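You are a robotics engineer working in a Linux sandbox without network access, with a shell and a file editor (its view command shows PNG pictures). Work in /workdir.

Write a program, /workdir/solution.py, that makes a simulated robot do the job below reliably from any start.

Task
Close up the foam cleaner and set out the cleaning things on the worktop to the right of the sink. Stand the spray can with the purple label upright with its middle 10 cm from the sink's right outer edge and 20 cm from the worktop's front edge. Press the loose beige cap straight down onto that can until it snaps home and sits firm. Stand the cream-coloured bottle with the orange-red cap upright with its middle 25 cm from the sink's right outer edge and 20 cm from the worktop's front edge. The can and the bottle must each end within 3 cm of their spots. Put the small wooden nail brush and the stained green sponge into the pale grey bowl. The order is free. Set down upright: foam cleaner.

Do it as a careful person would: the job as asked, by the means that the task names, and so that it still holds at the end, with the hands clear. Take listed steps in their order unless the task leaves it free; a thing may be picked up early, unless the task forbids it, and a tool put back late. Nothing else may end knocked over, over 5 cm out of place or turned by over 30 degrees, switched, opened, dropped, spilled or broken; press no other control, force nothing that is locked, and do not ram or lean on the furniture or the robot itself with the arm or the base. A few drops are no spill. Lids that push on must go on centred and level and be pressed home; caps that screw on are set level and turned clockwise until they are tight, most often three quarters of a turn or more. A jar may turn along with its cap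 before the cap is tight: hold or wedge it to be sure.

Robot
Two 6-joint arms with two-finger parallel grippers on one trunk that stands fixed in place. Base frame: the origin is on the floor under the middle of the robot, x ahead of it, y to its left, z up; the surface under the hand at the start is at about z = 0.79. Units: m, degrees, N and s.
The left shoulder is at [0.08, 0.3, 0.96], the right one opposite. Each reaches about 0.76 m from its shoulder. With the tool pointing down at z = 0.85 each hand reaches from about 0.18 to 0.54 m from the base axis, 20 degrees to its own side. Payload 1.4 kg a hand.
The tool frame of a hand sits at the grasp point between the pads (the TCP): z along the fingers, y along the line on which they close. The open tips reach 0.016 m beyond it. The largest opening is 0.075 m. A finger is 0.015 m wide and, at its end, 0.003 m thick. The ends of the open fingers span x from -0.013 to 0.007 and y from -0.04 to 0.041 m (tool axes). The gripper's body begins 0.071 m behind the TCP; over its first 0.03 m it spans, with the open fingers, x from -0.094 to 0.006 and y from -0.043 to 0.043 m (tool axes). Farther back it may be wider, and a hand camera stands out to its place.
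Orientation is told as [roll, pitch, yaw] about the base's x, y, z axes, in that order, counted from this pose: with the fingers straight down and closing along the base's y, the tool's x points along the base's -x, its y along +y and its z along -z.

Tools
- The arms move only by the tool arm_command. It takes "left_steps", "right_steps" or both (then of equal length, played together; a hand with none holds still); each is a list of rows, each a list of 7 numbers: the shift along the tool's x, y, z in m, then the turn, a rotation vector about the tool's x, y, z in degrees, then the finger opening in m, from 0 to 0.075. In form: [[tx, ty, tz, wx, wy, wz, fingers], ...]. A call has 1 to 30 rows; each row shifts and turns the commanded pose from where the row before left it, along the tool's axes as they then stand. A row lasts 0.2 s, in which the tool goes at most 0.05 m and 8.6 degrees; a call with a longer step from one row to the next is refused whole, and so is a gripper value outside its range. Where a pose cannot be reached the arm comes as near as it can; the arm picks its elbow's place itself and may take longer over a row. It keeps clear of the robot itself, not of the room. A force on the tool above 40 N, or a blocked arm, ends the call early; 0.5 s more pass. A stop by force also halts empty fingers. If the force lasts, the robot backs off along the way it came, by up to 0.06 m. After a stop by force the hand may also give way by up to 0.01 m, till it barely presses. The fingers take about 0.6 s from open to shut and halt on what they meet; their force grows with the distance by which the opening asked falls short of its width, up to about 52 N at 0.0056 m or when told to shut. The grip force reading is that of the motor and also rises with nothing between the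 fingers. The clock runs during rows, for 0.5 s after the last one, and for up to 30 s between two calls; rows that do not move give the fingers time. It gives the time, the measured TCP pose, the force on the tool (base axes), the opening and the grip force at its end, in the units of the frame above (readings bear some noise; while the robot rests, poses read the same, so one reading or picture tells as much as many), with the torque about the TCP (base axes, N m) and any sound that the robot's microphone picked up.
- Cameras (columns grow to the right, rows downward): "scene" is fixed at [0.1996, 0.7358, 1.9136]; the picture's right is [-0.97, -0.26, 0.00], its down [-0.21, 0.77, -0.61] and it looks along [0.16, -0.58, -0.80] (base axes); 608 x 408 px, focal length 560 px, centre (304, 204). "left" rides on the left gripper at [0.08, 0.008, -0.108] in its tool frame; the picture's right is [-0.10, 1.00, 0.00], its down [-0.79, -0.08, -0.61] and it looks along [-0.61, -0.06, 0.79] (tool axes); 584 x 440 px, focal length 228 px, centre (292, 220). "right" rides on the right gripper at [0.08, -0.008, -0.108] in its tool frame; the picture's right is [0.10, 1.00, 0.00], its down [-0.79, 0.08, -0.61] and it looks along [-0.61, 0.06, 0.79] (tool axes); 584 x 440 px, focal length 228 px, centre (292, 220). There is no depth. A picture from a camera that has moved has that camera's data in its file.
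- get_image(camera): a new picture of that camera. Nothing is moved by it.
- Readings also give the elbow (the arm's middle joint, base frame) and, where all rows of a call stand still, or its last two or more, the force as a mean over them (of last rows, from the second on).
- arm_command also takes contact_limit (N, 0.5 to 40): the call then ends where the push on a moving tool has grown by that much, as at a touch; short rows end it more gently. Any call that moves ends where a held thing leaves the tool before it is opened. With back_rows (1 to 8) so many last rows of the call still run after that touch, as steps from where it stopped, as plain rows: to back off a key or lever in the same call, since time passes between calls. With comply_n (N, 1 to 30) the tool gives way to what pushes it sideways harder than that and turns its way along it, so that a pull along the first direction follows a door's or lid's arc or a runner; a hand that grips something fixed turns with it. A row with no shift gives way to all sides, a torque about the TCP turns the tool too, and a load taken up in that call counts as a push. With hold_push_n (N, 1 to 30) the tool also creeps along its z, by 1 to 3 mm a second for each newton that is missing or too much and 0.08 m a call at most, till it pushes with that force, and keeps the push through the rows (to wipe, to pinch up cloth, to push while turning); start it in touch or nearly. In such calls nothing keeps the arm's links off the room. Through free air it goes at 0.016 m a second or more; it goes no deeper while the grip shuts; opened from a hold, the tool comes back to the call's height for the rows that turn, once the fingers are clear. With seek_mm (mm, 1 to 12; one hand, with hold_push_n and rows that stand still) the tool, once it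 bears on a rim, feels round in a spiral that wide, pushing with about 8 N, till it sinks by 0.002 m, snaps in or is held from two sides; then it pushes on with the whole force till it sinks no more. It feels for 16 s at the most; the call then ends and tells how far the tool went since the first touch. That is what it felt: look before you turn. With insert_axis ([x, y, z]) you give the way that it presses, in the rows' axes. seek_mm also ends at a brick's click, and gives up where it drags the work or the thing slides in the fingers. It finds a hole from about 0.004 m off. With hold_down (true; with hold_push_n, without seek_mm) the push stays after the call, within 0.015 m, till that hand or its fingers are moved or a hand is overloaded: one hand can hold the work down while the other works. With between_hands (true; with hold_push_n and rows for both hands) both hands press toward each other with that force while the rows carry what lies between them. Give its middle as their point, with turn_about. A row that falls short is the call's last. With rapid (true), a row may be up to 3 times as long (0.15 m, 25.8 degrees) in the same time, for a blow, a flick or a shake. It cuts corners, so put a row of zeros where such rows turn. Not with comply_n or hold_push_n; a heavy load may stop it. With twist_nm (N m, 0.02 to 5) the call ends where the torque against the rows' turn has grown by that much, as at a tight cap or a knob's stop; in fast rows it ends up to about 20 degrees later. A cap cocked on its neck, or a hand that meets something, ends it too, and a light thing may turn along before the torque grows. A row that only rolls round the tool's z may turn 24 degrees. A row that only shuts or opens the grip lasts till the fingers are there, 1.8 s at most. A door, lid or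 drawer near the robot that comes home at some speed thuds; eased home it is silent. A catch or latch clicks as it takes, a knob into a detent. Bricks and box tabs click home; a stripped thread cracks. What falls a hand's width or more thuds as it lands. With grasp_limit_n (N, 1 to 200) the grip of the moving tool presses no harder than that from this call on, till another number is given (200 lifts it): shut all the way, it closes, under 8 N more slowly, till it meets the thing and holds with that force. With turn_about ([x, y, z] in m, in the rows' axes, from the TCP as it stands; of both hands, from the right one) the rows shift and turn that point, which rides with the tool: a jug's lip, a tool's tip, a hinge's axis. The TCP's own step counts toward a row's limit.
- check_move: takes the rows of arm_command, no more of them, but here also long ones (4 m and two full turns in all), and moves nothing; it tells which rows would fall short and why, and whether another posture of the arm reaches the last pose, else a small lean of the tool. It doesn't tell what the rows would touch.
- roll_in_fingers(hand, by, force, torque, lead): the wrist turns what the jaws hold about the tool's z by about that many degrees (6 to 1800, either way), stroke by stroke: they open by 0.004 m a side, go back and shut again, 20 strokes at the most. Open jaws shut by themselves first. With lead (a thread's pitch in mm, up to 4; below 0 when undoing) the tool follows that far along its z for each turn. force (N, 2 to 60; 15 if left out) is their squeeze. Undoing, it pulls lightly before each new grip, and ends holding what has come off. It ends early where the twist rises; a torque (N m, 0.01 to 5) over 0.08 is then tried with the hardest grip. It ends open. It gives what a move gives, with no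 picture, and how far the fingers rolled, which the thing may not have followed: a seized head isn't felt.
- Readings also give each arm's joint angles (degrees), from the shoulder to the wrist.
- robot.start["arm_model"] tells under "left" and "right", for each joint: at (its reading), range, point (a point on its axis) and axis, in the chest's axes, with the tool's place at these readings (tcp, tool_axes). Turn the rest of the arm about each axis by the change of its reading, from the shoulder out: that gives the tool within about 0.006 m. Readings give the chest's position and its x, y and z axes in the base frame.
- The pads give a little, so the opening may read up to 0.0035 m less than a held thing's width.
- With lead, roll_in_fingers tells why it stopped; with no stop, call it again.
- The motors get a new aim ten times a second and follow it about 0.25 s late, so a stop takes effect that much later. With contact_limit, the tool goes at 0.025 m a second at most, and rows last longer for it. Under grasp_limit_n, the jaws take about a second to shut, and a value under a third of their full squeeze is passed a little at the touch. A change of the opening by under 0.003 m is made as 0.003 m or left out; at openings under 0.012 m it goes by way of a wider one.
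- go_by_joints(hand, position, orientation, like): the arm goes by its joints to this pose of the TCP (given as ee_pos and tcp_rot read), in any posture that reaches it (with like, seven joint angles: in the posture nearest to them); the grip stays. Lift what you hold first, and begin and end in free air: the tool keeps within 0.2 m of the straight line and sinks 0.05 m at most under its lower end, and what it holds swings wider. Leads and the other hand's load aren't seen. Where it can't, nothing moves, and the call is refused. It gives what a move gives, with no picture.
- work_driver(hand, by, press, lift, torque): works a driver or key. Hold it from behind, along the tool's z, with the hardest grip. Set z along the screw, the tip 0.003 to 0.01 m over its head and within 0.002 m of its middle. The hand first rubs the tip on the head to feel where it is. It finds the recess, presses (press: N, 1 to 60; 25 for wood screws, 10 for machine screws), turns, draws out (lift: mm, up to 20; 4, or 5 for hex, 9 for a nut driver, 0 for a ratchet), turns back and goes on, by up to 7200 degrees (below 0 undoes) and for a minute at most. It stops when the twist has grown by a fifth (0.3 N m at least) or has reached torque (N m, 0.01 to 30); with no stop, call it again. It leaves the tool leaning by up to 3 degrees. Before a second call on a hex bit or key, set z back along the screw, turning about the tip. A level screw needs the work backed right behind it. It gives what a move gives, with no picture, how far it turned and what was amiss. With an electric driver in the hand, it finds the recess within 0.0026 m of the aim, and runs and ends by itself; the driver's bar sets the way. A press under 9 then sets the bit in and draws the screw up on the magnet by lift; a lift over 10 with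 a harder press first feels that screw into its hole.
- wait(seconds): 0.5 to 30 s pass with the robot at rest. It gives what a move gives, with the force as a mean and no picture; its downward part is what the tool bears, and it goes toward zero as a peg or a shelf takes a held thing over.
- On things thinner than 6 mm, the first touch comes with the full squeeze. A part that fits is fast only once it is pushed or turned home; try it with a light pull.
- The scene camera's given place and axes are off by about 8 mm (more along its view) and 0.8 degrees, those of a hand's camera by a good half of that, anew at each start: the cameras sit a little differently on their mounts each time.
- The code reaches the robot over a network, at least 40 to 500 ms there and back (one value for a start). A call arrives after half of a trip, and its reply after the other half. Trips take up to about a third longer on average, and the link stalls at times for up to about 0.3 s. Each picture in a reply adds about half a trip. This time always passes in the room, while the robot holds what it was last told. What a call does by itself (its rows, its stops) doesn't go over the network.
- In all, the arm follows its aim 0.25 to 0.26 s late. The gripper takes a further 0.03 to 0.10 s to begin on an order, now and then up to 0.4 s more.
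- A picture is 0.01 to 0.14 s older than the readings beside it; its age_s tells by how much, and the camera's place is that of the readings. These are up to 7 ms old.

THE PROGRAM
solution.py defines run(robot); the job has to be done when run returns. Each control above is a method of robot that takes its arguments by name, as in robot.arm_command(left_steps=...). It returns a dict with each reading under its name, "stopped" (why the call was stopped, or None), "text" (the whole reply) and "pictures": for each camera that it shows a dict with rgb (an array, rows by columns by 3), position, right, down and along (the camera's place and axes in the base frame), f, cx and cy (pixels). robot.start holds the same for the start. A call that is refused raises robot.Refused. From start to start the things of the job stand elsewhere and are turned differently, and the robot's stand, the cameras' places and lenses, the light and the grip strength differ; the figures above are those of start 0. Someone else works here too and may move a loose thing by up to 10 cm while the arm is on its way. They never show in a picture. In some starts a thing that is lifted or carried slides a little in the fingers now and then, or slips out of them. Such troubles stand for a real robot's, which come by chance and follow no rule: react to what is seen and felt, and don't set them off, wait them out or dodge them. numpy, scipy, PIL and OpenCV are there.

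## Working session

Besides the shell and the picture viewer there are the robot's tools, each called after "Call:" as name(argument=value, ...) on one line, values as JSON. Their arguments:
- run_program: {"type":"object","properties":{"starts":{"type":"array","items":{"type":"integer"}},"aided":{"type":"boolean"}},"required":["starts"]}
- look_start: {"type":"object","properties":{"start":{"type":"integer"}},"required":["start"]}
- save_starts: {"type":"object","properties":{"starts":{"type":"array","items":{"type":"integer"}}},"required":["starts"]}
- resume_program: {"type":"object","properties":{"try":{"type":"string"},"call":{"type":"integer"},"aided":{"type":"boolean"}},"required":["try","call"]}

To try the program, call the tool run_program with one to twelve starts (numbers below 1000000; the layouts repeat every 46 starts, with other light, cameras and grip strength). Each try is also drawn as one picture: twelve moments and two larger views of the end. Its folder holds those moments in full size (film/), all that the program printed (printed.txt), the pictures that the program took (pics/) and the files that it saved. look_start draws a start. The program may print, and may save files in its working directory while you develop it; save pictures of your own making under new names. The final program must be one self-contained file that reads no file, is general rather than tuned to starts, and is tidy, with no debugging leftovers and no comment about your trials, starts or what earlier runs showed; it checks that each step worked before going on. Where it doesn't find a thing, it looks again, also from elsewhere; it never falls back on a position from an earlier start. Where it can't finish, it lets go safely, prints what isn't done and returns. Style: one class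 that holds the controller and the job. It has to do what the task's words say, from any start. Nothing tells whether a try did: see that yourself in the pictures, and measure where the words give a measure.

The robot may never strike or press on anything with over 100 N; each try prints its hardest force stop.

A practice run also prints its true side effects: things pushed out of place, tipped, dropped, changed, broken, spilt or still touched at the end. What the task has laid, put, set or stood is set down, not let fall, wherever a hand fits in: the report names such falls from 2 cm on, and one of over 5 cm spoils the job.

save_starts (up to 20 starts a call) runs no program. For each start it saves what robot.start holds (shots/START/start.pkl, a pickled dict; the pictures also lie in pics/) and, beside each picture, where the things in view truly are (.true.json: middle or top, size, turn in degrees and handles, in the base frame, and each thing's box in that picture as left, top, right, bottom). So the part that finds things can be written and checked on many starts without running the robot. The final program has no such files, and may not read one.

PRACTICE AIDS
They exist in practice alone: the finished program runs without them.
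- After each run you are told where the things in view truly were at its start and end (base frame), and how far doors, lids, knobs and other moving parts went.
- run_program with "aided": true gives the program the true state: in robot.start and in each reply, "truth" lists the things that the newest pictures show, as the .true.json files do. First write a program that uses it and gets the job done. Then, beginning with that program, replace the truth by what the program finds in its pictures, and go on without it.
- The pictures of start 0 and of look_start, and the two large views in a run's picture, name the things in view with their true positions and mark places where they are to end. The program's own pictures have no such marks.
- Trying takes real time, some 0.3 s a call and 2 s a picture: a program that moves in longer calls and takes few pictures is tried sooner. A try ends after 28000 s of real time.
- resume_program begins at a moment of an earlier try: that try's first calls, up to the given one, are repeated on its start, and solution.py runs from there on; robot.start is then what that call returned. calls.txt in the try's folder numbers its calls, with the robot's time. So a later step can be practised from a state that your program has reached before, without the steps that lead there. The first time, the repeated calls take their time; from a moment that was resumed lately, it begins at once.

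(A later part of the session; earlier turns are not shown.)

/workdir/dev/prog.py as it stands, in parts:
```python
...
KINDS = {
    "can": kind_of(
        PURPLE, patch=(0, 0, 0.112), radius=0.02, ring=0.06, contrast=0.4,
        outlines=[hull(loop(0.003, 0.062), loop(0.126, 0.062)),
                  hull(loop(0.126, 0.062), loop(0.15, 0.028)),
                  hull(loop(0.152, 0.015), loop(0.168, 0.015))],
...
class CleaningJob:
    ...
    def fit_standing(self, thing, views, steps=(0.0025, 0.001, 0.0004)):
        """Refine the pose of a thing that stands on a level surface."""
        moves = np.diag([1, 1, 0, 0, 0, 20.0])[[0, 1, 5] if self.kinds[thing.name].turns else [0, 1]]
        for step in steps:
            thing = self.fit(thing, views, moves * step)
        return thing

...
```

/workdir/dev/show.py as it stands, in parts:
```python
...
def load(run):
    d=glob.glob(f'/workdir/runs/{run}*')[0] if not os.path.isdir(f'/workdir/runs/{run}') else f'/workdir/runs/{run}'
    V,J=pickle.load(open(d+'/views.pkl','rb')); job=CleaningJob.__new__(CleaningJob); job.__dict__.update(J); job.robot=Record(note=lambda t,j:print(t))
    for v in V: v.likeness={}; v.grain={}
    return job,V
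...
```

Call:
run_program(starts=[49,55,53,56,57,61])

```text
start 49: the program ran to its end; ended at 876 s after 480 calls; force stops 0; side effects: none; picture: runs/015_start49/film.png
truly, at the start (base frame, m): foam cleaner can middle [0.774, -0.174, 0.865], turned 126.0 degrees; sink-side worktop top [0.44, -0.16, 0.79], turned -90.0 degrees; cream cleaner bottle middle [0.737, -0.061, 0.911], turned -98.0 degrees; nail brush middle [0.371, -0.38, 0.807], turned 37.0 degrees; cleaning bowl middle [0.603, -0.442, 0.824], turned -111.0 degrees; old scouring sponge middle [0.35, -0.25, 0.808]; used sediment cartridge middle [0.456, 0.25, 0.729], turned -89.0 degrees; used granular carbon cartridge middle [0.488, 0.195, 0.726], turned -90.0 degrees; foam can cap middle [0.35, -0.08, 0.813], turned -90.0 degrees; dish cloth middle [0.598, 0.361, 0.745], its own corners [[0.54, 0.398, 0.755], [0.653, 0.395, 0.754], [0.654, 0.35, 0.657], [0.542, 0.342, 0.657]], 25% lying open; used sediment cartridge middle [0.464, 0.107, 0.727], turned -90.0 degrees; used carbon block cartridge middle [0.527, 0.135, 0.725], turned -80.0 degrees; chopstick middle [0.65, -0.175, 0.905], turned -90.0 degrees; chopstick middle [0.664, -0.176, 0.905], turned -90.0 degrees; chopstick middle [0.678, -0.177, 0.904], turned -90.0 degrees; chopstick holder middle [0.674, -0.149, 0.865], turned -94.0 degrees
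truly, at the end (base frame, m): foam cleaner can middle [0.47, -0.089, 0.865], turned 133.0 degrees; cream cleaner bottle middle [0.467, -0.238, 0.911], turned -94.0 degrees; nail brush middle [0.599, -0.449, 0.826], turned -17.0 degrees; cleaning bowl middle [0.602, -0.444, 0.824], turned -107.0 degrees; old scouring sponge middle [0.607, -0.429, 0.859]; cream cleaner bottle cap middle [0.467, -0.238, 1.026], turned -94.0 degrees
truly, parts that move: mixer lever turns from 0 (shut) to 28 (open) degrees: 0 at the start, 0 to 0 on the way, 0 at the end; mixer spout turns from 0 (shut) to 80 (open) degrees: 0 at the start, 0 to 0 on the way, 0 at the end; foam can button slides from 0 (shut) to 3 (open) mm: -0 at the start, -0 to -0 on the way, -0 at the end; top drawer slides from 0 (shut) to 400 (open) mm: 0 at the start, 0 to 0 on the way, 0 at the end; tank cupboard door turns from 0 (shut) to 110 (open) degrees: 0 at the start, 0 to 0 on the way, 0 at the end; drinking tap lever turns from 0 (shut) to 90 (open) degrees: 90 at the start, 90 to 90 on the way, 90 at the end
A try to stand the can on its spot has failed: the holder does not keep its place.
A try to stand the can on its spot has failed: the holder does not keep its place.
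A try to stand the can on its spot has failed: the holder does not keep its place.
A try to stand the can on its spot has failed: the holder does not keep its place.
A try to put the chopstick holder back has failed: the holder does not keep its place.
A try to put the chopstick holder back has failed: the holder does not keep its place.

start 55: the program ran to its end; ended at 471 s after 239 calls; force stops 0; side effects: none; picture: runs/015_start55/film.png
truly, at the start (base frame, m): foam cleaner can middle [0.786, -0.16, 0.865], turned -157.0 degrees; sink-side worktop top [0.44, -0.16, 0.79], turned -90.0 degrees; cream cleaner bottle middle [0.737, -0.061, 0.911], turned -98.0 degrees; nail brush middle [0.392, -0.4, 0.807], turned -111.0 degrees; cleaning bowl middle [0.57, -0.416, 0.824], turned 172.0 degrees; old scouring sponge middle [0.35, -0.25, 0.808]; used sediment cartridge middle [0.456, 0.25, 0.729], turned -89.0 degrees; used granular carbon cartridge middle [0.488, 0.195, 0.726], turned -90.0 degrees; foam can cap middle [0.35, -0.08, 0.813], turned -90.0 degrees; dish cloth middle [0.598, 0.361, 0.745], its own corners [[0.54, 0.398, 0.755], [0.653, 0.395, 0.754], [0.654, 0.35, 0.657], [0.542, 0.342, 0.657]], 25% lying open; used sediment cartridge middle [0.464, 0.107, 0.727], turned -90.0 degrees; used carbon block cartridge middle [0.527, 0.135, 0.725], turned -80.0 degrees; chopstick middle [0.65, -0.175, 0.905], turned -90.0 degrees; chopstick middle [0.664, -0.176, 0.905], turned -90.0 degrees; chopstick middle [0.678, -0.177, 0.904], turned -90.0 degrees; mixer lever middle [0.716, 0.312, 0.876], turned to 0.0 degrees (shut 0.0, open 28.0)
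truly, at the end (base frame, m): foam cleaner can middle [0.468, -0.091, 0.865], turned -145.0 degrees; cream cleaner bottle middle [0.463, -0.241, 0.912], turned -95.0 degrees; nail brush middle [0.567, -0.409, 0.826], turned -163.0 degrees; cleaning bowl middle [0.569, -0.415, 0.824], turned 169.0 degrees; old scouring sponge middle [0.568, -0.427, 0.858]; cream cleaner bottle cap middle [0.463, -0.241, 1.027], turned -95.0 degrees
truly, parts that move: mixer lever turns from 0 (shut) to 28 (open) degrees: 0 at the start, 0 to 0 on the way, 0 at the end; mixer spout turns from 0 (shut) to 80 (open) degrees: 0 at the start, 0 to 0 on the way, 0 at the end; foam can button slides from 0 (shut) to 3 (open) mm: -0 at the start, -0 to -0 on the way, -0 at the end; tank cupboard door turns from 0 (shut) to 110 (open) degrees: 0 at the start, 0 to 0 on the way, 0 at the end; drinking tap lever turns from 0 (shut) to 90 (open) degrees: 90 at the start, 90 to 90 on the way, 90 at the end

start 53: the program ran to its end; ended at 318 s after 184 calls; force stops 0; side effects: none; picture: runs/015_start53/film.png
truly, at the start (base frame, m): foam cleaner can middle [0.566, -0.022, 0.865], turned 116.0 degrees; sink-side worktop top [0.44, -0.06, 0.79], turned -90.0 degrees; cream cleaner bottle middle [0.737, 0.039, 0.911], turned -98.0 degrees; nail brush middle [0.362, -0.345, 0.807], turned -52.0 degrees; cleaning bowl middle [0.527, -0.358, 0.824], turned -96.0 degrees; old scouring sponge middle [0.35, -0.15, 0.808]; used sediment cartridge middle [0.456, 0.35, 0.729], turned -89.0 degrees; used granular carbon cartridge middle [0.488, 0.295, 0.726], turned -90.0 degrees; used sediment cartridge middle [0.464, 0.207, 0.727], turned -90.0 degrees; used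 carbon block cartridge middle [0.527, 0.235, 0.725], turned -80.0 degrees; foam can cap middle [0.35, 0.02, 0.813], turned -90.0 degrees; dish cloth middle [0.598, 0.461, 0.745], its own corners [[0.54, 0.498, 0.755], [0.653, 0.495, 0.754], [0.654, 0.45, 0.657], [0.542, 0.442, 0.657]], 25% lying open; foam can button middle [0.566, -0.022, 0.951], slid to -0.0 (shut 0.0, open 0.003); chopstick middle [0.65, -0.075, 0.905], turned -90.0 degrees; chopstick middle [0.664, -0.076, 0.905], turned -90.0 degrees; top drawer middle [0.489, -0.522, 0.627], slid to 0.0 (shut 0.0, open 0.4)
truly, at the end (base frame, m): foam cleaner can middle [0.465, 0.011, 0.865], turned 115.0 degrees; cream cleaner bottle middle [0.468, -0.137, 0.911], turned -104.0 degrees; nail brush middle [0.525, -0.363, 0.825], turned -46.0 degrees; cleaning bowl middle [0.527, -0.358, 0.824], turned -96.0 degrees; old scouring sponge middle [0.54, -0.346, 0.857]
truly, parts that move: foam can button slides from 0 (shut) to 3 (open) mm: -0 at the start, -0 to -0 on the way, -0 at the end; top drawer slides from 0 (shut) to 400 (open) mm: 0 at the start, 0 to 0 on the way, 0 at the end; drinking tap lever turns from 0 (shut) to 90 (open) degrees: 90 at the start, 90 to 90 on the way, 90 at the end; middle drawer slides from 0 (shut) to 400 (open) mm: 0 at the start, 0 to 0 on the way, 0 at the end; tank cupboard door turns from 0 (shut) to 110 (open) degrees: 0 at the start, 0 to 0 on the way, 0 at the end; mixer lever turns from 0 (shut) to 28 (open) degrees: 0 at the start, 0 to 0 on the way, 0 at the end

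start 56: the program ran to its end; ended at 403 s after 182 calls; force stops 0; side effects: none; picture: runs/015_start56/film.png
truly, at the start (base frame, m): foam cleaner can middle [0.556, -0.067, 0.865], turned -49.0 degrees; sink-side worktop top [0.44, -0.11, 0.79], turned -90.0 degrees; cream cleaner bottle middle [0.737, -0.011, 0.911], turned -98.0 degrees; nail brush middle [0.392, -0.326, 0.807], turned 95.0 degrees; cleaning bowl middle [0.494, -0.524, 0.824], turned 174.0 degrees; old scouring sponge middle [0.35, -0.2, 0.808]; used sediment cartridge middle [0.456, 0.3, 0.729], turned -89.0 degrees; used granular carbon cartridge middle [0.488, 0.245, 0.726], turned -90.0 degrees; used sediment cartridge middle [0.464, 0.157, 0.727], turned -90.0 degrees; used carbon block cartridge middle [0.527, 0.185, 0.725], turned -80.0 degrees; dish cloth middle [0.598, 0.411, 0.745], its own corners [[0.54, 0.448, 0.755], [0.653, 0.445, 0.754], [0.654, 0.4, 0.657], [0.542, 0.392, 0.657]], 25% lying open; foam can cap middle [0.35, -0.03, 0.813], turned -90.0 degrees; foam can button middle [0.556, -0.067, 0.951], slid to -0.0 (shut 0.0, open 0.003); chopstick middle [0.65, -0.125, 0.905], turned -90.0 degrees; chopstick middle [0.664, -0.126, 0.905], turned -90.0 degrees; mixer lever middle [0.716, 0.362, 0.876], turned to 0.0 degrees (shut 0.0, open 28.0)
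truly, at the end (base frame, m): foam cleaner can middle [0.47, -0.042, 0.865], turned -30.0 degrees; sink-side worktop top [0.44, -0.11, 0.79], turned -90.0 degrees; cream cleaner bottle middle [0.473, -0.192, 0.911], turned -107.0 degrees; nail brush middle [0.489, -0.528, 0.826], turned 124.0 degrees; cleaning bowl middle [0.494, -0.524, 0.824], turned 175.0 degrees; old scouring sponge middle [0.506, -0.516, 0.857]; cream cleaner bottle cap middle [0.473, -0.192, 1.026], turned -107.0 degrees; used sediment cartridge middle [0.456, 0.3, 0.729], turned -89.0 degrees
truly, parts that move: foam can button slides from 0 (shut) to 3 (open) mm: -0 at the start, -0 to -0 on the way, -0 at the end; mixer lever turns from 0 (shut) to 28 (open) degrees: 0 at the start, 0 to 0 on the way, 0 at the end; top drawer slides from 0 (shut) to 400 (open) mm: 0 at the start, 0 to 0 on the way, 0 at the end; middle drawer slides from 0 (shut) to 400 (open) mm: 0 at the start, 0 to 0 on the way, 0 at the end; drinking tap lever turns from 0 (shut) to 90 (open) degrees: 90 at the start, 90 to 90 on the way, 90 at the end

start 57: the program ran to its end; ended at 316 s after 180 calls; force stops 0; side effects: none; picture: runs/015_start57/film.png
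truly, at the start (base frame, m): foam cleaner can middle [0.568, -0.061, 0.865], turned -56.0 degrees; sink-side worktop top [0.44, -0.11, 0.79], turned -90.0 degrees; cream cleaner bottle middle [0.737, -0.011, 0.911], turned -98.0 degrees; nail brush middle [0.396, -0.499, 0.807], turned 174.0 degrees; cleaning bowl middle [0.438, -0.384, 0.824], turned 87.0 degrees; old scouring sponge middle [0.35, -0.2, 0.808]; used sediment cartridge middle [0.456, 0.3, 0.729], turned -89.0 degrees; used granular carbon cartridge middle [0.488, 0.245, 0.726], turned -90.0 degrees; used sediment cartridge middle [0.464, 0.157, 0.727], turned -90.0 degrees; used carbon block cartridge middle [0.527, 0.185, 0.725], turned -80.0 degrees; dish cloth middle [0.598, 0.411, 0.745], its own corners [[0.54, 0.448, 0.755], [0.653, 0.445, 0.754], [0.654, 0.4, 0.657], [0.542, 0.392, 0.657]], 25% lying open; foam can cap middle [0.35, -0.03, 0.813], turned -90.0 degrees; foam can button middle [0.568, -0.061, 0.951], slid to -0.0 (shut 0.0, open 0.003); chopstick middle [0.65, -0.125, 0.905], turned -90.0 degrees; chopstick middle [0.664, -0.126, 0.905], turned -90.0 degrees; mixer lever middle [0.716, 0.362, 0.876], turned to 0.0 degrees (shut 0.0, open 28.0)
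truly, at the end (base frame, m): foam cleaner can middle [0.47, -0.042, 0.865], turned -48.0 degrees; sink-side worktop top [0.44, -0.11, 0.79], turned -90.0 degrees; cream cleaner bottle middle [0.469, -0.193, 0.911], turned -106.0 degrees; nail brush middle [0.495, -0.412, 0.826], turned 135.0 degrees; cleaning bowl middle [0.502, -0.407, 0.824], turned 86.0 degrees; old scouring sponge middle [0.514, -0.396, 0.86]; cream cleaner bottle cap middle [0.469, -0.193, 1.026], turned -106.0 degrees; used sediment cartridge middle [0.456, 0.3, 0.729], turned -89.0 degrees
truly, parts that move: foam can button slides from 0 (shut) to 3 (open) mm: -0 at the start, -0 to -0 on the way, -0 at the end; mixer lever turns from 0 (shut) to 28 (open) degrees: 0 at the start, 0 to 0 on the way, 0 at the end; top drawer slides from 0 (shut) to 400 (open) mm: 0 at the start, 0 to 0 on the way, 0 at the end; drinking tap lever turns from 0 (shut) to 90 (open) degrees: 90 at the start, 90 to 90 on the way, 90 at the end

start 61: the program ran to its end; ended at 288 s after 165 calls; force stops 0; side effects: none; picture: runs/015_start61/film.png
truly, at the start (base frame, m): foam cleaner can middle [0.663, -0.017, 0.867], turned 179.0 degrees; sink-side worktop top [0.44, -0.16, 0.79], turned -90.0 degrees; cream cleaner bottle middle [0.737, -0.061, 0.911], turned -98.0 degrees; nail brush middle [0.419, -0.386, 0.807], turned -74.0 degrees; cleaning bowl middle [0.589, -0.438, 0.824], turned -27.0 degrees; old scouring sponge middle [0.35, -0.25, 0.808]; used sediment cartridge middle [0.456, 0.25, 0.729], turned -89.0 degrees; used granular carbon cartridge middle [0.488, 0.195, 0.726], turned -90.0 degrees; foam can cap middle [0.35, -0.08, 0.813], turned -90.0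 degrees; dish cloth middle [0.598, 0.361, 0.745], its own corners [[0.54, 0.398, 0.755], [0.653, 0.395, 0.754], [0.654, 0.35, 0.657], [0.542, 0.342, 0.657]], 25% lying open; used sediment cartridge middle [0.464, 0.107, 0.727], turned -90.0 degrees; used carbon block cartridge middle [0.527, 0.135, 0.725], turned -80.0 degrees; chopstick middle [0.65, -0.175, 0.905], turned -90.0 degrees; chopstick middle [0.664, -0.176, 0.905], turned -90.0 degrees; chopstick middle [0.678, -0.177, 0.904], turned -90.0 degrees; chopstick holder middle [0.674, -0.149, 0.865], turned -94.0 degrees
truly, at the end (base frame, m): foam cleaner can middle [0.469, -0.092, 0.865], turned -145.0 degrees; sink-side worktop top [0.44, -0.16, 0.79], turned -90.0 degrees; cream cleaner bottle middle [0.472, -0.24, 0.911], turned -96.0 degrees; nail brush middle [0.584, -0.441, 0.826], turned -35.0 degrees; cleaning bowl middle [0.589, -0.438, 0.824], turned -27.0 degrees; old scouring sponge middle [0.598, -0.427, 0.857]; cream cleaner bottle cap middle [0.472, -0.24, 1.026], turned -96.0 degrees
truly, parts that move: foam can button slides from 0 (shut) to 3 (open) mm: -0 at the start, -0 to -0 on the way, -0 at the end; mixer spout turns from 0 (shut) to 80 (open) degrees: 0 at the start, 0 to 0 on the way, 0 at the end; tank cupboard door turns from 0 (shut) to 110 (open) degrees: 0 at the start, 0 to 0 on the way, 0 at the end; drinking tap lever turns from 0 (shut) to 90 (open) degrees: 90 at the start, 90 to 90 on the way, 90 at the end
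```

```bash
cd /workdir; grep -v "^[0-9|]*   " runs/015_start49/notes.txt | cut -c1-150 | sed -n '1,14p;44,100p'
```

```text
21|10 corner [268.   9. 790.] [193, 534, 716, 1098, 637, 925, 488, 636, 938, 1014, 823, 201, 249]
21|10 search can [ 771. -174.  790.] -170.45 0.25 0.37 0.78
21|10 search bottle [738. -61. 790.] -96.13 0.39 0.95 1.42
21|10 search holder [ 673.9 -149.   790. ] -95.90 0.44 0.53 1.31
21|10 search bowl [ 604. -442.  790.] 130.91 0.40 0.89 1.59
21|10 search brush [ 372. -380.  790.] -142.46 0.52 0.98 1.65
21|10 search sponge [ 351. -250.  790.] -171.42 0.56 0.99 1.73
21|10 search cap [350. -81. 790.] 121.63 0.36 0.96 1.68
22|11 search can [ 777. -174.  790.] 165.93 0.38 0.51 1.15
22|11 travel left [ 210.  520. 1030.] room [123.1  44.2  47.8]
23|11 travel right [ 588.7 -321.3 1014.5] room [125.3  78.7  79.1]
25|12 search can [ 777. -174.  790.] -179.47 0.42 0.80 1.38
26|13 grip brush right 0.72 16 [60. 26.  0.  0.  6.]
26|13 travel right [ 340.3 -404.4  885.3] room [79.1 51.2 51.2]
90|31 search holder [ 673.2 -150.6  790. ] -92.30 0.40 0.72 1.29
90|31 grip holder right 1.22 4 [ 30.  139.    0.    0.    2.4]
90|31 travel right [ 650.9 -102.7  995. ] room [77.1 40.  40. ]
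92|32 recheck holder [-1.   2.5  0. ] 0.41 0.75 1.34
94|33 recheck holder [-12.5   5.1   0. ] 0.37 0.82 1.25
96|34 search holder [ 674.4 -150.7  790. ] -92.91 0.39 0.84 1.30
96|34 travel right [ 584.8 -274.8 1071. ] room [38.  38.  73.8]
98|35 search holder [ 673.9 -150.4  790. ] -92.75 0.41 0.80 1.35
98|35 grip holder right 1.21 4 [ 30.  139.    0.    0.    2.4]
98|35 travel right [ 651.9 -102.3  995. ] room [73.8 38.6 38.6]
100|36 recheck holder [-1.5  1.9  0. ] 0.41 0.83 1.36
103|37 recheck holder [-1. -1.  0.] 0.38 0.74 1.24
105|38 recheck holder [0.4 3.3 0. ] 0.22 0.71 0.85
107|39 search holder [ 673.8 -149.5  790. ] -94.57 0.32 0.70 1.08
107|39 travel right [ 582.5 -273.7 1071. ] room [ 8.2  8.2 74.1]
109|40 search holder [ 673.5 -150.   790. ] -92.15 0.35 0.71 1.16
109|40 TROUBLE the holder does not keep its place
113|41 grip holder right 0.96 4 [ 30.  139.    8.    0.    5.5]
113|41 travel right [ 659.  -102.4  995. ] room [80.9 33.6 33.6]
116|42 recheck holder [-1.   1.5  0. ] 0.42 0.78 1.36
118|43 recheck holder [-15.6  -2.5   0. ] 0.29 0.39 0.88
120|44 search holder [ 672.6 -149.6  790. ] -97.29 0.38 0.85 1.30
120|44 travel right [ 578.1 -273.6 1071. ] room [29.7 29.7 74.5]
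122|45 search holder [ 673.2 -150.2  790. ] -92.06 0.41 0.70 1.30
122|45 grip holder right 0.96 4 [ 30.  139.    8.    0.    5.5]
122|45 travel right [ 658.6 -102.6  995. ] room [76.5 34.1 34.1]
124|46 recheck holder [-1.5  1.9  0. ] 0.41 0.86 1.38
126|47 recheck holder [-10.    6.5   0. ] 0.40 0.83 1.34
133|48 recheck holder [12.1 -9.1  0. ] 0.25 0.51 0.82
135|49 search holder [ 684.9 -163.4  790. ] -4.27 0.25 0.36 0.78
135|49 travel right [ 585.5 -266.7 1071. ] room [52.5 52.5 72.6]
137|50 search holder [ 671.9 -149.3  790. ] -90.07 0.36 0.59 1.14
137|50 travel right [ 472.8 -183.8 1160.5] room [69.5 38.6 38.6]
139|51 search holder [ 671.2 -148.9  790. ] -90.31 0.40 0.63 1.24
139|51 grip holder right 0.95 4 [ 30.  139.    8.    0.    5.5]
139|51 travel right [ 655.2 -101.8  995. ] room [38.5 38.4 38.4]
141|52 recheck holder [-1.5  1.5  0. ] 0.42 0.77 1.35
143|53 recheck holder [-15.    5.4   0. ] 0.36 0.61 1.15
145|54 search holder [ 671.1 -149.5  790. ] -89.96 0.41 0.69 1.30
145|54 travel right [ 585.1 -273.8 1071. ] room [36.9 36.9 73.3]
147|55 search holder [ 670.9 -149.9  790. ] -89.73 0.43 0.69 1.34
147|55 TROUBLE the holder does not keep its place
151|56 grip holder right 0.86 4 [ 30.  139.    8.    0.    5.5]
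151|56 travel right [ 654.4 -103.   995. ] room [79.1 39.1 39.1]
154|57 recheck holder [-1.   1.5  0. ] 0.42 0.85 1.38
156|58 recheck holder [-19.5  15.9   0. ] 0.35 0.28 0.98
158|59 search holder [ 671.4 -150.1  790. ] -91.39 0.40 0.69 1.28
158|59 travel right [ 583.7 -274.4 1071. ] room [36.2 36.2 73.5]
160|60 search holder [ 670.7 -149.3  790. ] -90.17 0.42 0.62 1.31
160|60 grip holder right 0.86 4 [ 30.  139.    8.    0.    5.5]
160|60 travel right [ 654.6 -102.3  995. ] room [74.2 39.3 39.3]
162|61 recheck holder [-1.1  1.5  0. ] 0.41 0.78 1.34
166|62 recheck holder [-7.9  5.4  0. ] 0.39 0.45 1.17
171|63 recheck holder [10.  -8.1  0. ] 0.26 0.55 0.88
173|64 search holder [ 671. -150.  790.] -90.64 0.34 0.66 1.13
173|64 travel right [ 584.2 -274.3 1071. ] room [52.9 49.  73.4]
175|65 search holder [ 670.7 -149.8  790. ] -89.17 0.38 0.59 1.19
```

View /workdir/runs/015_start49/film.png

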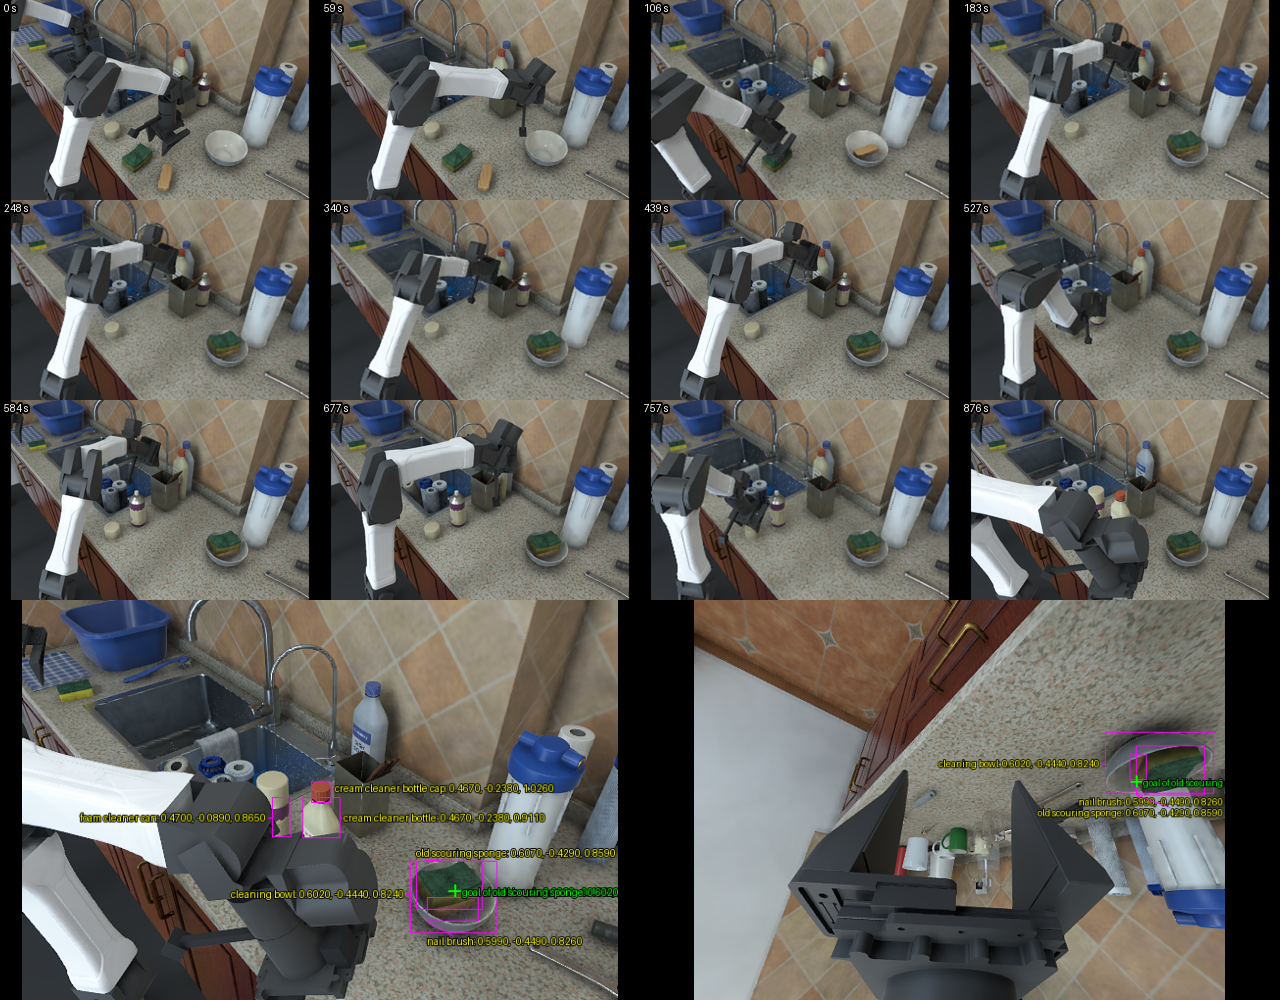

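```bash
cd /workdir/dev; cat show.py; python3 show.py 015_start49 3 0.9 32 33 38 43 47 48
```

```text
# show.py RUN cols scale k k k ... : the program's views with its beliefs drawn in (hand views turned upright)
from offl import *
def load(run):
    d=glob.glob(f'/workdir/runs/{run}*')[0] if not os.path.isdir(f'/workdir/runs/{run}') else f'/workdir/runs/{run}'
    V,J=pickle.load(open(d+'/views.pkl','rb')); job=CleaningJob.__new__(CleaningJob); job.__dict__.update(J); job.robot=Record(note=lambda t,j:print(t))
    for v in V: v.likeness={}; v.grain={}
    return job,V
def annotated(V,k,plain=False):
    v=V[k]; im=v.rgb.copy(); nxt=V[min(k+1,len(V)-1)]
    if not plain:
      held=[a.held.name for a in v.arms.values() if a.held]
      for n,t in v.things.items():
        if n not in held: draw(im,v,t,col=(255,255,0))
      for h,a in v.arms.items():
        if a.held and v.name==h:
            b=nxt.arms[h].held or a.held
            tool=compose((v.place,v.axes),invert(camera_mount(h,a.error))); p,R=compose(tool,(b.place,b.axes))
            draw(im,v,Record(name=a.held.name,place=p,axes=R),col=(255,0,0))
    return im if v.name=='scene' else np.ascontiguousarray(im[::-1,::-1])
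if __name__=='__main__':
    job,V=load(sys.argv[1]); ks=sys.argv[4:]
    mont([annotated(V,int(k.rstrip('p')),k.endswith('p')) for k in ks],int(sys.argv[2]),'/tmp/m.png',float(sys.argv[3]),labels=ks)
```

View /tmp/m.png

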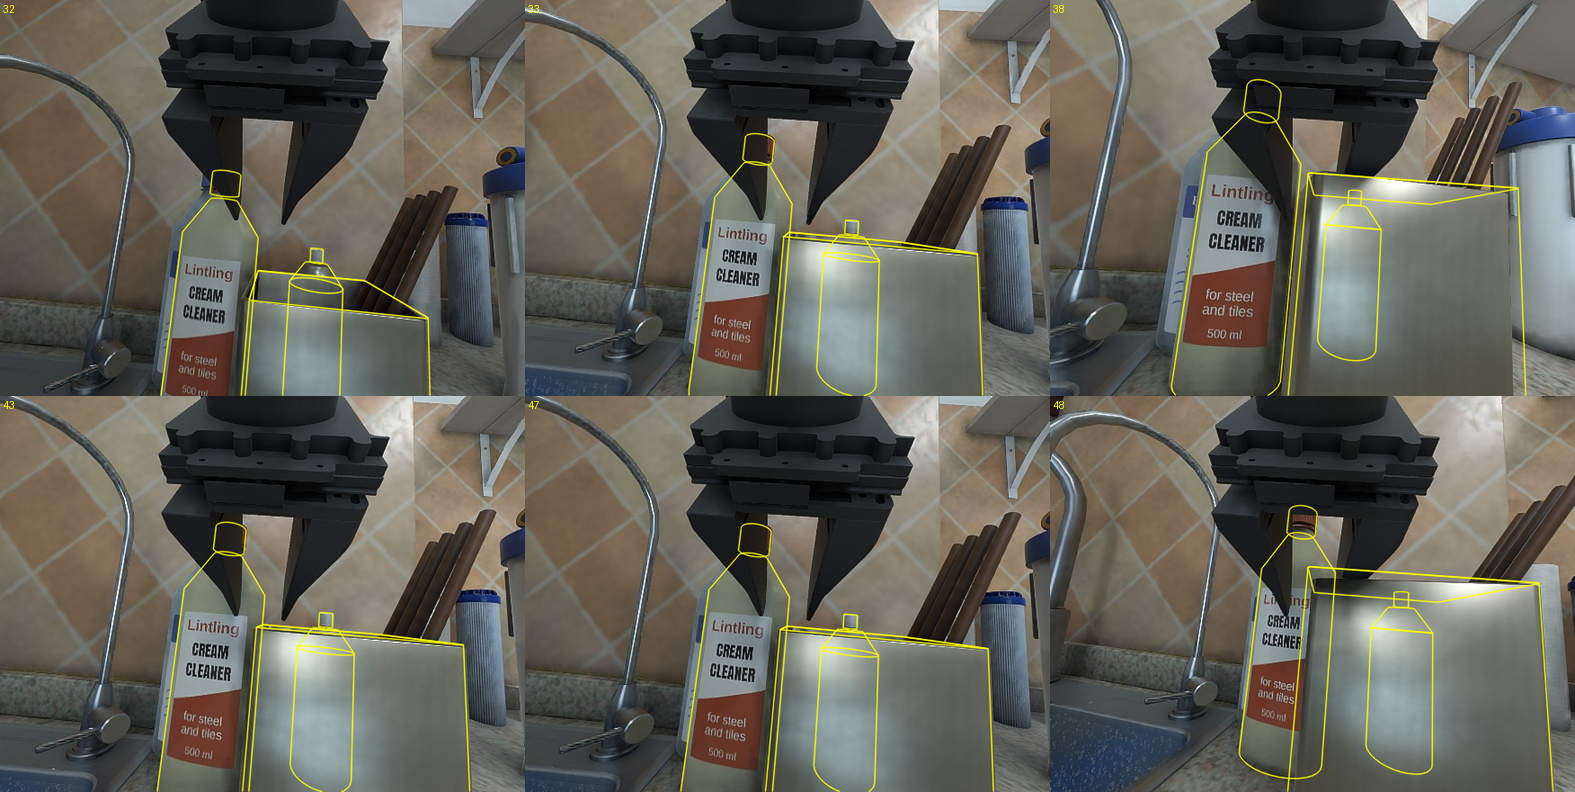

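```bash
cd /workdir/dev; cat > t_stick.py <<'E'
from show import *
import re
for run in sys.argv[1:]:
    job,V=load(run); job.robot=Record()
    job.kinds=dict(KINDS)
    for l in open(f'/workdir/runs/{run}/notes.txt'):
        if re.match(r'\d+\|\d+ press',l): pressed=True; job.kinds['can']=KINDS['capped can']
        m=re.match(r'\d+\|(\d+) recheck (\w+)',l)
        if not m: continue
        k,n=int(m[1]),m[2]; v=V[k]
        if n not in v.things: continue
        t=v.things[n]
        far=job.fit_standing(t,[v]); near=job.fit_standing(t,[v],(0.0005,))
        d=np.linalg.norm(far.place-t.place)*1000
        if d>4 or far.sureness<1.0: print(run[-2:],k,n,'far',((far.place-t.place)[:2]*1000).round(1),'%.1f %.2f'%(far.support,far.sureness),'near',((near.place-t.place)[:2]*1000).round(1),'%.1f %.2f'%(near.support,near.sureness),'seen %.2f'%near.seen)
E
python3 t_stick.py 015_start49 015_start55 015_start53 015_start56 015_start57 015_start61
```

```text
49 29 holder far [-24.5  20.6] 45.4 1.12 near [-3.5  3.5] 48.9 1.17 seen 0.72
49 33 holder far [-12.5   5.1] 51.1 1.25 near [-3.5  2.5] 50.5 1.21 seen 0.71
49 38 holder far [0.4 3.3] 28.7 0.85 near [ 3.5 -1. ] 26.3 0.72 seen 0.64
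49 43 holder far [-15.6  -2.5] 43.2 0.88 near [-3.5  2.5] 51.3 1.23 seen 0.70
49 47 holder far [-10.    6.5] 55.8 1.34 near [-3.5  2.5] 54.2 1.32 seen 0.70
49 48 holder far [12.1 -9.1] 31.6 0.82 near [ 2. -2.] 16.9 0.44 seen 0.61
49 53 holder far [-15.    5.4] 49.6 1.15 near [-3.   1.5] 52.3 1.19 seen 0.70
49 58 holder far [-19.5  15.9] 48.8 0.98 near [-1.  1.] 51.7 1.18 seen 0.70
49 62 holder far [-7.9  5.4] 54.9 1.17 near [-1.5  1. ] 55.4 1.22 seen 0.69
49 63 holder far [10.  -8.1] 34.0 0.88 near [ 3.5 -3. ] 20.3 0.59 seen 0.62
49 67 holder far [-11.4   2.6] 49.8 1.21 near [-1.  1.] 50.4 1.19 seen 0.70
49 68 holder far [13.7 -5.1] 31.7 0.81 near [3.5 1.5] 16.5 0.44 seen 0.62
49 74 holder far [-15.3   8.8] 50.9 1.07 near [-1.  0.] 51.4 1.17 seen 0.69
49 78 holder far [-14.   7.] 49.3 1.02 near [-0.5  0. ] 51.1 1.15 seen 0.70
49 82 holder far [-15.8   7.8] 51.7 1.03 near [-0.5  0. ] 50.4 1.16 seen 0.70
49 87 holder far [-17.5   8.5] 53.4 1.03 near [-3.   1.5] 52.6 1.21 seen 0.70
49 91 holder far [-13.6   1.2] 47.7 1.17 near [-1.  0.] 50.3 1.17 seen 0.69
49 96 holder far [ 4.5 -3.9] 33.9 0.93 near [ 3.5 -3. ] 33.1 0.91 seen 0.62
49 102 can far [5. 5.] 86.6 1.46 near [3.  3.5] 84.4 1.42 seen 0.82
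49 110 holder far [-22.1  12. ] 50.6 0.98 near [-2.  1.] 52.4 1.23 seen 0.70
49 114 holder far [-20.5  12.8] 44.6 0.93 near [-1.   0.5] 49.4 1.18 seen 0.70
49 118 holder far [-20.7  10.6] 50.1 0.94 near [-1.5  0.5] 53.1 1.20 seen 0.71
49 123 holder far [-20.1  11.4] 50.6 0.97 near [-3.5  1.5] 51.3 1.19 seen 0.70
49 127 holder far [ 2.1 -3.8] 57.0 1.29 near [-0.5 -0.5] 56.6 1.29 seen 0.71
49 128 holder far [0.4 1.3] 26.6 0.80 near [ 1.  -1.5] 22.5 0.70 seen 0.62
49 132 holder far [-13.   -1.6] 46.8 1.19 near [-3.5  1.5] 49.3 1.18 seen 0.69
49 137 holder far [ 4.5 -5. ] 55.3 1.25 near [ 0.  -0.5] 55.5 1.29 seen 0.70
49 138 holder far [-2.5  3.5] 32.1 0.85 near [-1.   2.5] 27.7 0.77 seen 0.61
49 141 holder far [-5.   2.5] 57.3 1.40 near [-3.5  1. ] 54.7 1.33 seen 0.68
49 152 cap far [-4.5  0. ] 51.9 1.76 near [-3.5  0. ] 49.7 1.74 seen 1.00
49 160 bottle far [-9.  1.] 25.7 1.34 near [-3.5  2. ] 21.6 1.21 seen 0.43
49 161 can far [-5.  -2.5] 60.1 1.42 near [-3. -2.] 59.2 1.41 seen 0.54
49 162 bottle far [7. 1.] 29.8 1.51 near [3.5 0.5] 28.9 1.47 seen 0.45
55 29 holder far [-22.1  16.7] 53.4 1.17 near [-0.5  1.5] 52.5 1.25 seen 0.71
55 34 holder far [ 5.8 -5.8] 37.3 1.04 near [ 3.5 -3.5] 33.8 0.99 seen 0.63
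55 37 holder far [-14.  12.] 43.2 0.68 near [-2.5  3.5] 30.7 0.69 seen 0.81
55 42 can far [5.  2.5] 86.7 1.47 near [3.5 1.5] 85.0 1.46 seen 0.79
55 49 holder far [-2.5  3.5] 58.5 1.45 near [-2.5  3. ] 57.2 1.42 seen 0.67
55 50 holder far [-14.9   0.9] 50.2 1.25 near [-0.5 -1. ] 53.5 1.28 seen 0.71
55 53 holder far [-4.   2.5] 56.0 1.40 near [-3.5  3. ] 55.5 1.37 seen 0.67
55 55 holder far [7.5 4.1] 32.7 0.88 near [ 3.5 -2. ] 27.2 0.81 seen 0.64
55 66 cap far [-4. -1.] 51.2 1.80 near [0. 0.] 50.3 1.80 seen 1.00
55 74 bottle far [-10.   -0.4] 26.4 1.38 near [-3.5  0.5] 22.1 1.22 seen 0.44
55 75 can far [-5.  -2.5] 52.7 1.29 near [-3. -2.] 53.4 1.29 seen 0.55
55 76 bottle far [7. 1.] 30.6 1.52 near [3.5 0.5] 29.4 1.49 seen 0.45
53 31 can far [ -6.  -12.5] 87.0 1.50 near [ 2.  -3.5] 50.1 1.04 seen 0.84
53 42 bottle far [-5.5  1.5] 29.8 1.38 near [-3.5  0.5] 26.7 1.27 seen 0.48
53 47 bottle far [-7.5  7.1] 28.7 1.35 near [-3.5  3.5] 23.2 1.17 seen 0.45
53 49 bottle far [ 9.3 -9.7] 29.0 1.41 near [ 3.5 -0.5] 24.6 1.24 seen 0.44
56 44 bottle far [0.4 0.2] 31.7 0.97 near [0.5 0.5] 32.0 0.98 seen 0.54
56 49 bottle far [ 6.  -4.5] 29.8 1.45 near [ 3.5 -2. ] 28.5 1.41 seen 0.45
57 19 bowl far [19.1 10.4] 10.5 0.35 near [1.  1.5] 5.6 0.27 seen 0.87
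57 45 cap far [-5.  -2.5] 48.7 1.73 near [-3.5 -2. ] 44.3 1.64 seen 1.00
57 53 bottle far [-7.5  7.5] 28.8 1.37 near [-3.5  3. ] 25.6 1.29 seen 0.44
57 55 bottle far [ 3.5 -2. ] 30.9 1.55 near [ 3.  -1.5] 31.2 1.54 seen 0.45
61 26 can far [5. 1.] 76.7 1.31 near [3.5 1. ] 77.0 1.31 seen 0.83
61 28 can far [1.5 0. ] 87.2 0.99 near [2.  0.5] 88.0 0.99 seen 0.79
61 35 cap far [5. 1.] 35.4 1.16 near [3.5 1. ] 34.5 1.17 seen 0.91
61 48 can far [-5.  -2.5] 57.4 1.35 near [-3. -2.] 57.5 1.34 seen 0.57
61 49 bottle far [4.5 1. ] 28.4 1.43 near [3.5 1. ] 28.2 1.42 seen 0.46
61 50 bowl far [ 0. -4.] 63.3 1.06 near [-0.5 -3.5] 64.0 1.07 seen 1.00
```

```bash
cd /workdir; for r in 49 55 53 56 57 61; do echo == $r; grep -E "TROUBLE|GONE|SLID|lifted|stood|gripped holder|held holder|release holder" runs/015_start$r/notes.txt | cut -c1-170; done
```

```text
== 49
36|16   lifted [-2.3  0.7 -2.2] [-1.2, 0.1, -3.2]
63|23   lifted [0.7 0.1 3.5] [0.2, 1.0, -3.0]
64|24 SLID
109|40 TROUBLE the holder does not keep its place
147|55 TROUBLE the holder does not keep its place
192|71 TROUBLE the holder does not keep its place
221|84 TROUBLE the holder does not keep its place
259|96 gripped holder 2.70 53.10
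260|96   lifted [-0.4 -0.6 -6.5] [4.7, 1.9, -4.0]
261|97 held holder 2.70 [-3.1  0.   3.   0.   1.   0. ] 16.94 0.14 slid [-5.9  0.   2.  -0.  -0.4 -0. ] 26.60
261|97 SLID
263|98 held holder 2.70 [0. 0. 0. 0. 0. 0.] 27.79 0.24 slid [0. 0. 0. 0. 0. 0.] 27.79
267|98 release holder [637.  -64.6 789. ] 0.45
284|104   lifted [ 0.1  0.3 -7. ] [7.7, 1.4, -5.9]
293|107 stood can [4.1 1.1 0. ]
321|120 TROUBLE the holder does not keep its place
365|134 TROUBLE the holder does not keep its place
383|138 gripped holder 2.70 52.90
384|138   lifted [0.6 1.3 5.9] [-3.0, -1.6, -4.8]
385|139 held holder 2.70 [ 3.1  0.  -3.  -0.  -1.  -0. ] 22.50 0.19 slid [-4.4  0.1 -4.9 -0.  -0.6 -0. ] 29.25
387|140 held holder 2.70 [ 3.1 -0.3 -3.  -0.1 -1.  -0. ] 22.57 0.19 slid [-3.8  0.5 -4.8 -0.1 -0.6 -0. ] 26.49
392|140 release holder [ 667.6 -147.3  793.3] 0.67
397|142 GONE bottle 0.23 0.01 0.63
421|148   lifted [-3.1 -2.2  0.5] [0.6, -0.7, -2.6]
463|157   lifted [ -1.2  -1.4 -11.8] [-0.1, 0.1, -7.0]
473|160 stood bottle [-4.7  2.3  0. ]
== 55
37|16   lifted [ 0.1  1.3 -2. ] [2.3, -1.9, -3.7]
63|23   lifted [ 0.6 -0.6  0.2] [-0.1, 0.2, -3.3]
99|34 gripped holder 2.70 53.70
100|34   lifted [ 0.6  1.1 -8.2] [1.9, 0.0, -2.2]
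101|35 held holder 2.70 [-0.3  0.   1.2  0.1  0.8  0. ] 21.71 0.18 slid [-9.1  1.3 -1.3  0.1  1.   0. ] 28.61
103|36 held holder 2.70 [-3.9  0.3 -0.7  0.   0.4  0. ] 12.57 0.10 slid [41.4 -3.4  4.3 -0.8 -9.6 -0.2] 40.26
103|36 SLID
111|36 release holder [589.2 -72.6 796. ] 1.14
130|44   lifted [ -1.7   0.1 -12.7] [-1.8, 0.4, -4.3]
139|47 stood can [ 2.6 -0.9  0. ]
159|55 gripped holder 2.70 53.80
160|55   lifted [2.  1.2 0.1] [-1.0, 0.0, -4.6]
161|56 held holder 2.70 [-0.1  0.  -1.3 -0.  -0.8 -0. ] 29.82 0.24 slid [13.4 -0.8  2.4  0.   0.   0. ] 31.43
163|57 held holder 2.70 [ 1.7 -0.1 -1.2 -0.1 -1.  -0. ] 21.99 0.18 slid [ 4.4 -0.2 -6.2 -0.2 -2.4 -0. ] 37.19
163|57 SLID
168|57 release holder [ 668.7 -153.1  788.7] 0.65
183|62   lifted [-0.3 -1.2 -1.8] [-0.2, 0.6, -2.5]
220|71   lifted [ -0.4  -1.4 -16.8] [-3.7, -2.3, -6.1]
232|74 stood bottle [-8.  -1.4  0. ]
== 53
36|14   lifted [1.3 0.9 2.1] [0.9, -0.8, -2.9]
67|21   lifted [-0.5 -0.8  0.7] [-0.7, -0.8, -1.1]
68|22 SLID
70|23 SLID
94|28   lifted [-1.7  0.4 -5.4] [0.2, -0.5, -5.5]
109|31 stood can [-3.  -0.8  0. ]
120|35   lifted [-0.3  0.9 -2.3] [-0.5, 0.0, -2.4]
121|36 SLID
127|38 SLID
165|44   lifted [-0.4  0.3 -8.4] [5.4, -2.1, -6.5]
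176|47 stood bottle [-6.9  6.1  0. ]
== 56
35|14   lifted [ 2.  -0.9  1.3] [-0.2, 0.7, -2.2]
65|21   lifted [2.9 0.6 5.9] [0.4, 0.0, -2.0]
94|28   lifted [-1.8 -0.3 -1.9] [0.6, 0.0, -2.1]
103|31 stood can [ 1.4 -0.5  0. ]
115|35   lifted [-0.8 -0.9 -3.6] [0.2, 1.5, -3.7]
163|44   lifted [  1.   -0.6 -15.3] [10.6, -4.2, -4.4]
174|47 stood bottle [ 1.  -1.5  0. ]
== 57
22|11 GONE brush 0.14 0.70 0.67
38|17   lifted [-2.2  1.8 -1.9] [-0.2, 0.2, -3.1]
68|27   lifted [ 0.1  0.5 -1. ] [-0.9, -0.3, -2.2]
95|34   lifted [-0.  -0.3 -4.8] [-0.6, 0.0, -6.4]
104|37 stood can [1.3 0.4 0. ]
119|41   lifted [0.4 0.3 1.1] [0.2, 1.4, -1.9]
162|50   lifted [-1.8  1.  -6.5] [-3.8, 1.3, -6.5]
172|53 stood bottle [-6.9  2.   0. ]
== 61
33|14   lifted [-1.1 -0.3 -1.7] [1.0, 0.6, -1.9]
63|21   lifted [-2.1 -0.2  0.3] [0.2, -0.2, -3.5]
90|28   lifted [-0.2 -0.5 -8.2] [-0.5, 0.1, -6.2]
99|31 stood can [1.2 1.2 0. ]
109|35   lifted [-1.4 -0.8 -1.6] [0.5, 0.0, -4.4]
148|44   lifted [ -0.9  -1.  -15.5] [1.1, 0.2, -4.6]
158|47 stood bottle [ 0.6 -0.1  0. ]
```

```bash
cd /workdir/dev; python3 show.py 015_start55 3 0.9 35 36 37 56 57 58; sed -n '/^9[0-9]|2[89]/,/^13[0-9]|/p' ../runs/015_start53/notes.txt | cut -c1-190 | grep -v settle
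```

```text
91|28 recheck can [0. 0. 0.] 0.45 0.31 1.25
93|28 gripped can 61.50 44.70
94|28   lifted [-1.7  0.4 -5.4] [0.2, -0.5, -5.5]
95|29 held can 61.50 [-0.6 -0.3  0.3  0.1 -0.1  0. ] 91.06 0.44 slid [-0.8 -0.5  0.3  0.   0.   0. ] 90.32
95|29 travel right [472.6  10.4 893.8] room [42.1 42.1 45.7]
97|30 held can 61.50 [ 1.9  1.5 -1.7  0.3 -0.3  0. ] 31.53 0.15 slid [ 3.3  2.6 -5.3  3.  -3.7  0.1] 42.72
104|30   lower 5.00 38.01 [-0.7, -2.2, 7.4]
106|30 release can [481.   26.7 830. ] 2.86
109|30   locate 140 [-0.6  0.4 -0.5  0.  -0.   0.1]
109|31 recheck can [ -6.  -12.5   0. ] 0.45 0.96 1.50
109|31 stood can [-3.  -0.8  0. ]
110|32 grip cap left 1.19 32 [55.  29.   0.   0.   3.1]
110|32 travel right [ 210. -520. 1030.] room [46.8 46.4 46.4]
111|32 travel left [322.7  51.1 884.5] room [49.9 41.3 41.3]
113|32   locate 219 [-0.8  1.7  0.1  0.1 -0.1  0.2]
113|33 recheck cap [0. 0. 0.] 0.29 0.92 1.40
115|33   locate 149 [-0.9 -0.5  0.1  0.  -0.2 -0. ]
115|34 recheck cap [0. 0. 0.] 0.24 0.93 1.22
117|34   locate 104 [-0.5 -0.2  0.1  0.1 -0.1 -0. ]
117|35 recheck cap [0. 0. 0.] 0.21 0.83 1.07
119|35 gripped cap 53.70 3.70
120|35   lifted [-0.3  0.9 -2.3] [-0.5, 0.0, -2.4]
121|35   locate 140 [-0.2 -0.1  0.   0.   0.  -0. ]
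121|36 held cap 49.00 [-0.5  0.4 -2.9  0.2  0.2  0. ] 14.20 0.13 slid [-15.6  12.2   4.7   6.5   8.4   0. ] 22.36
121|36 SLID
121|36 travel left [ 475.    14.2 1009. ] room [34.2 20.5 24.9]
123|36   locate 548 [ 1.  -0.7  1.7 -0.  -0.3 -0.1]
123|37 held cap 49.00 [-0.2  0.2 -2.9 -0.2 -0.3 -0. ] 19.52 0.18 slid [-2.6  2.  -2.3  0.   0.   0. ] 23.36
123|37 recheck can [-1.  0.  0.] 0.33 0.50 1.03
127|37   locate 447 [1.4 0.  0.2 0.1 0.  0.1]
127|38 held cap 59.70 [-0.2  0.1 -2.9 -0.3 -0.4  0. ] 27.24 0.23 slid [-3.8  2.8 -2.1  0.   0.   0. ] 42.73
127|38 SLID
127|38 recheck can [0. 0. 0.] 0.43 0.90 1.44
```

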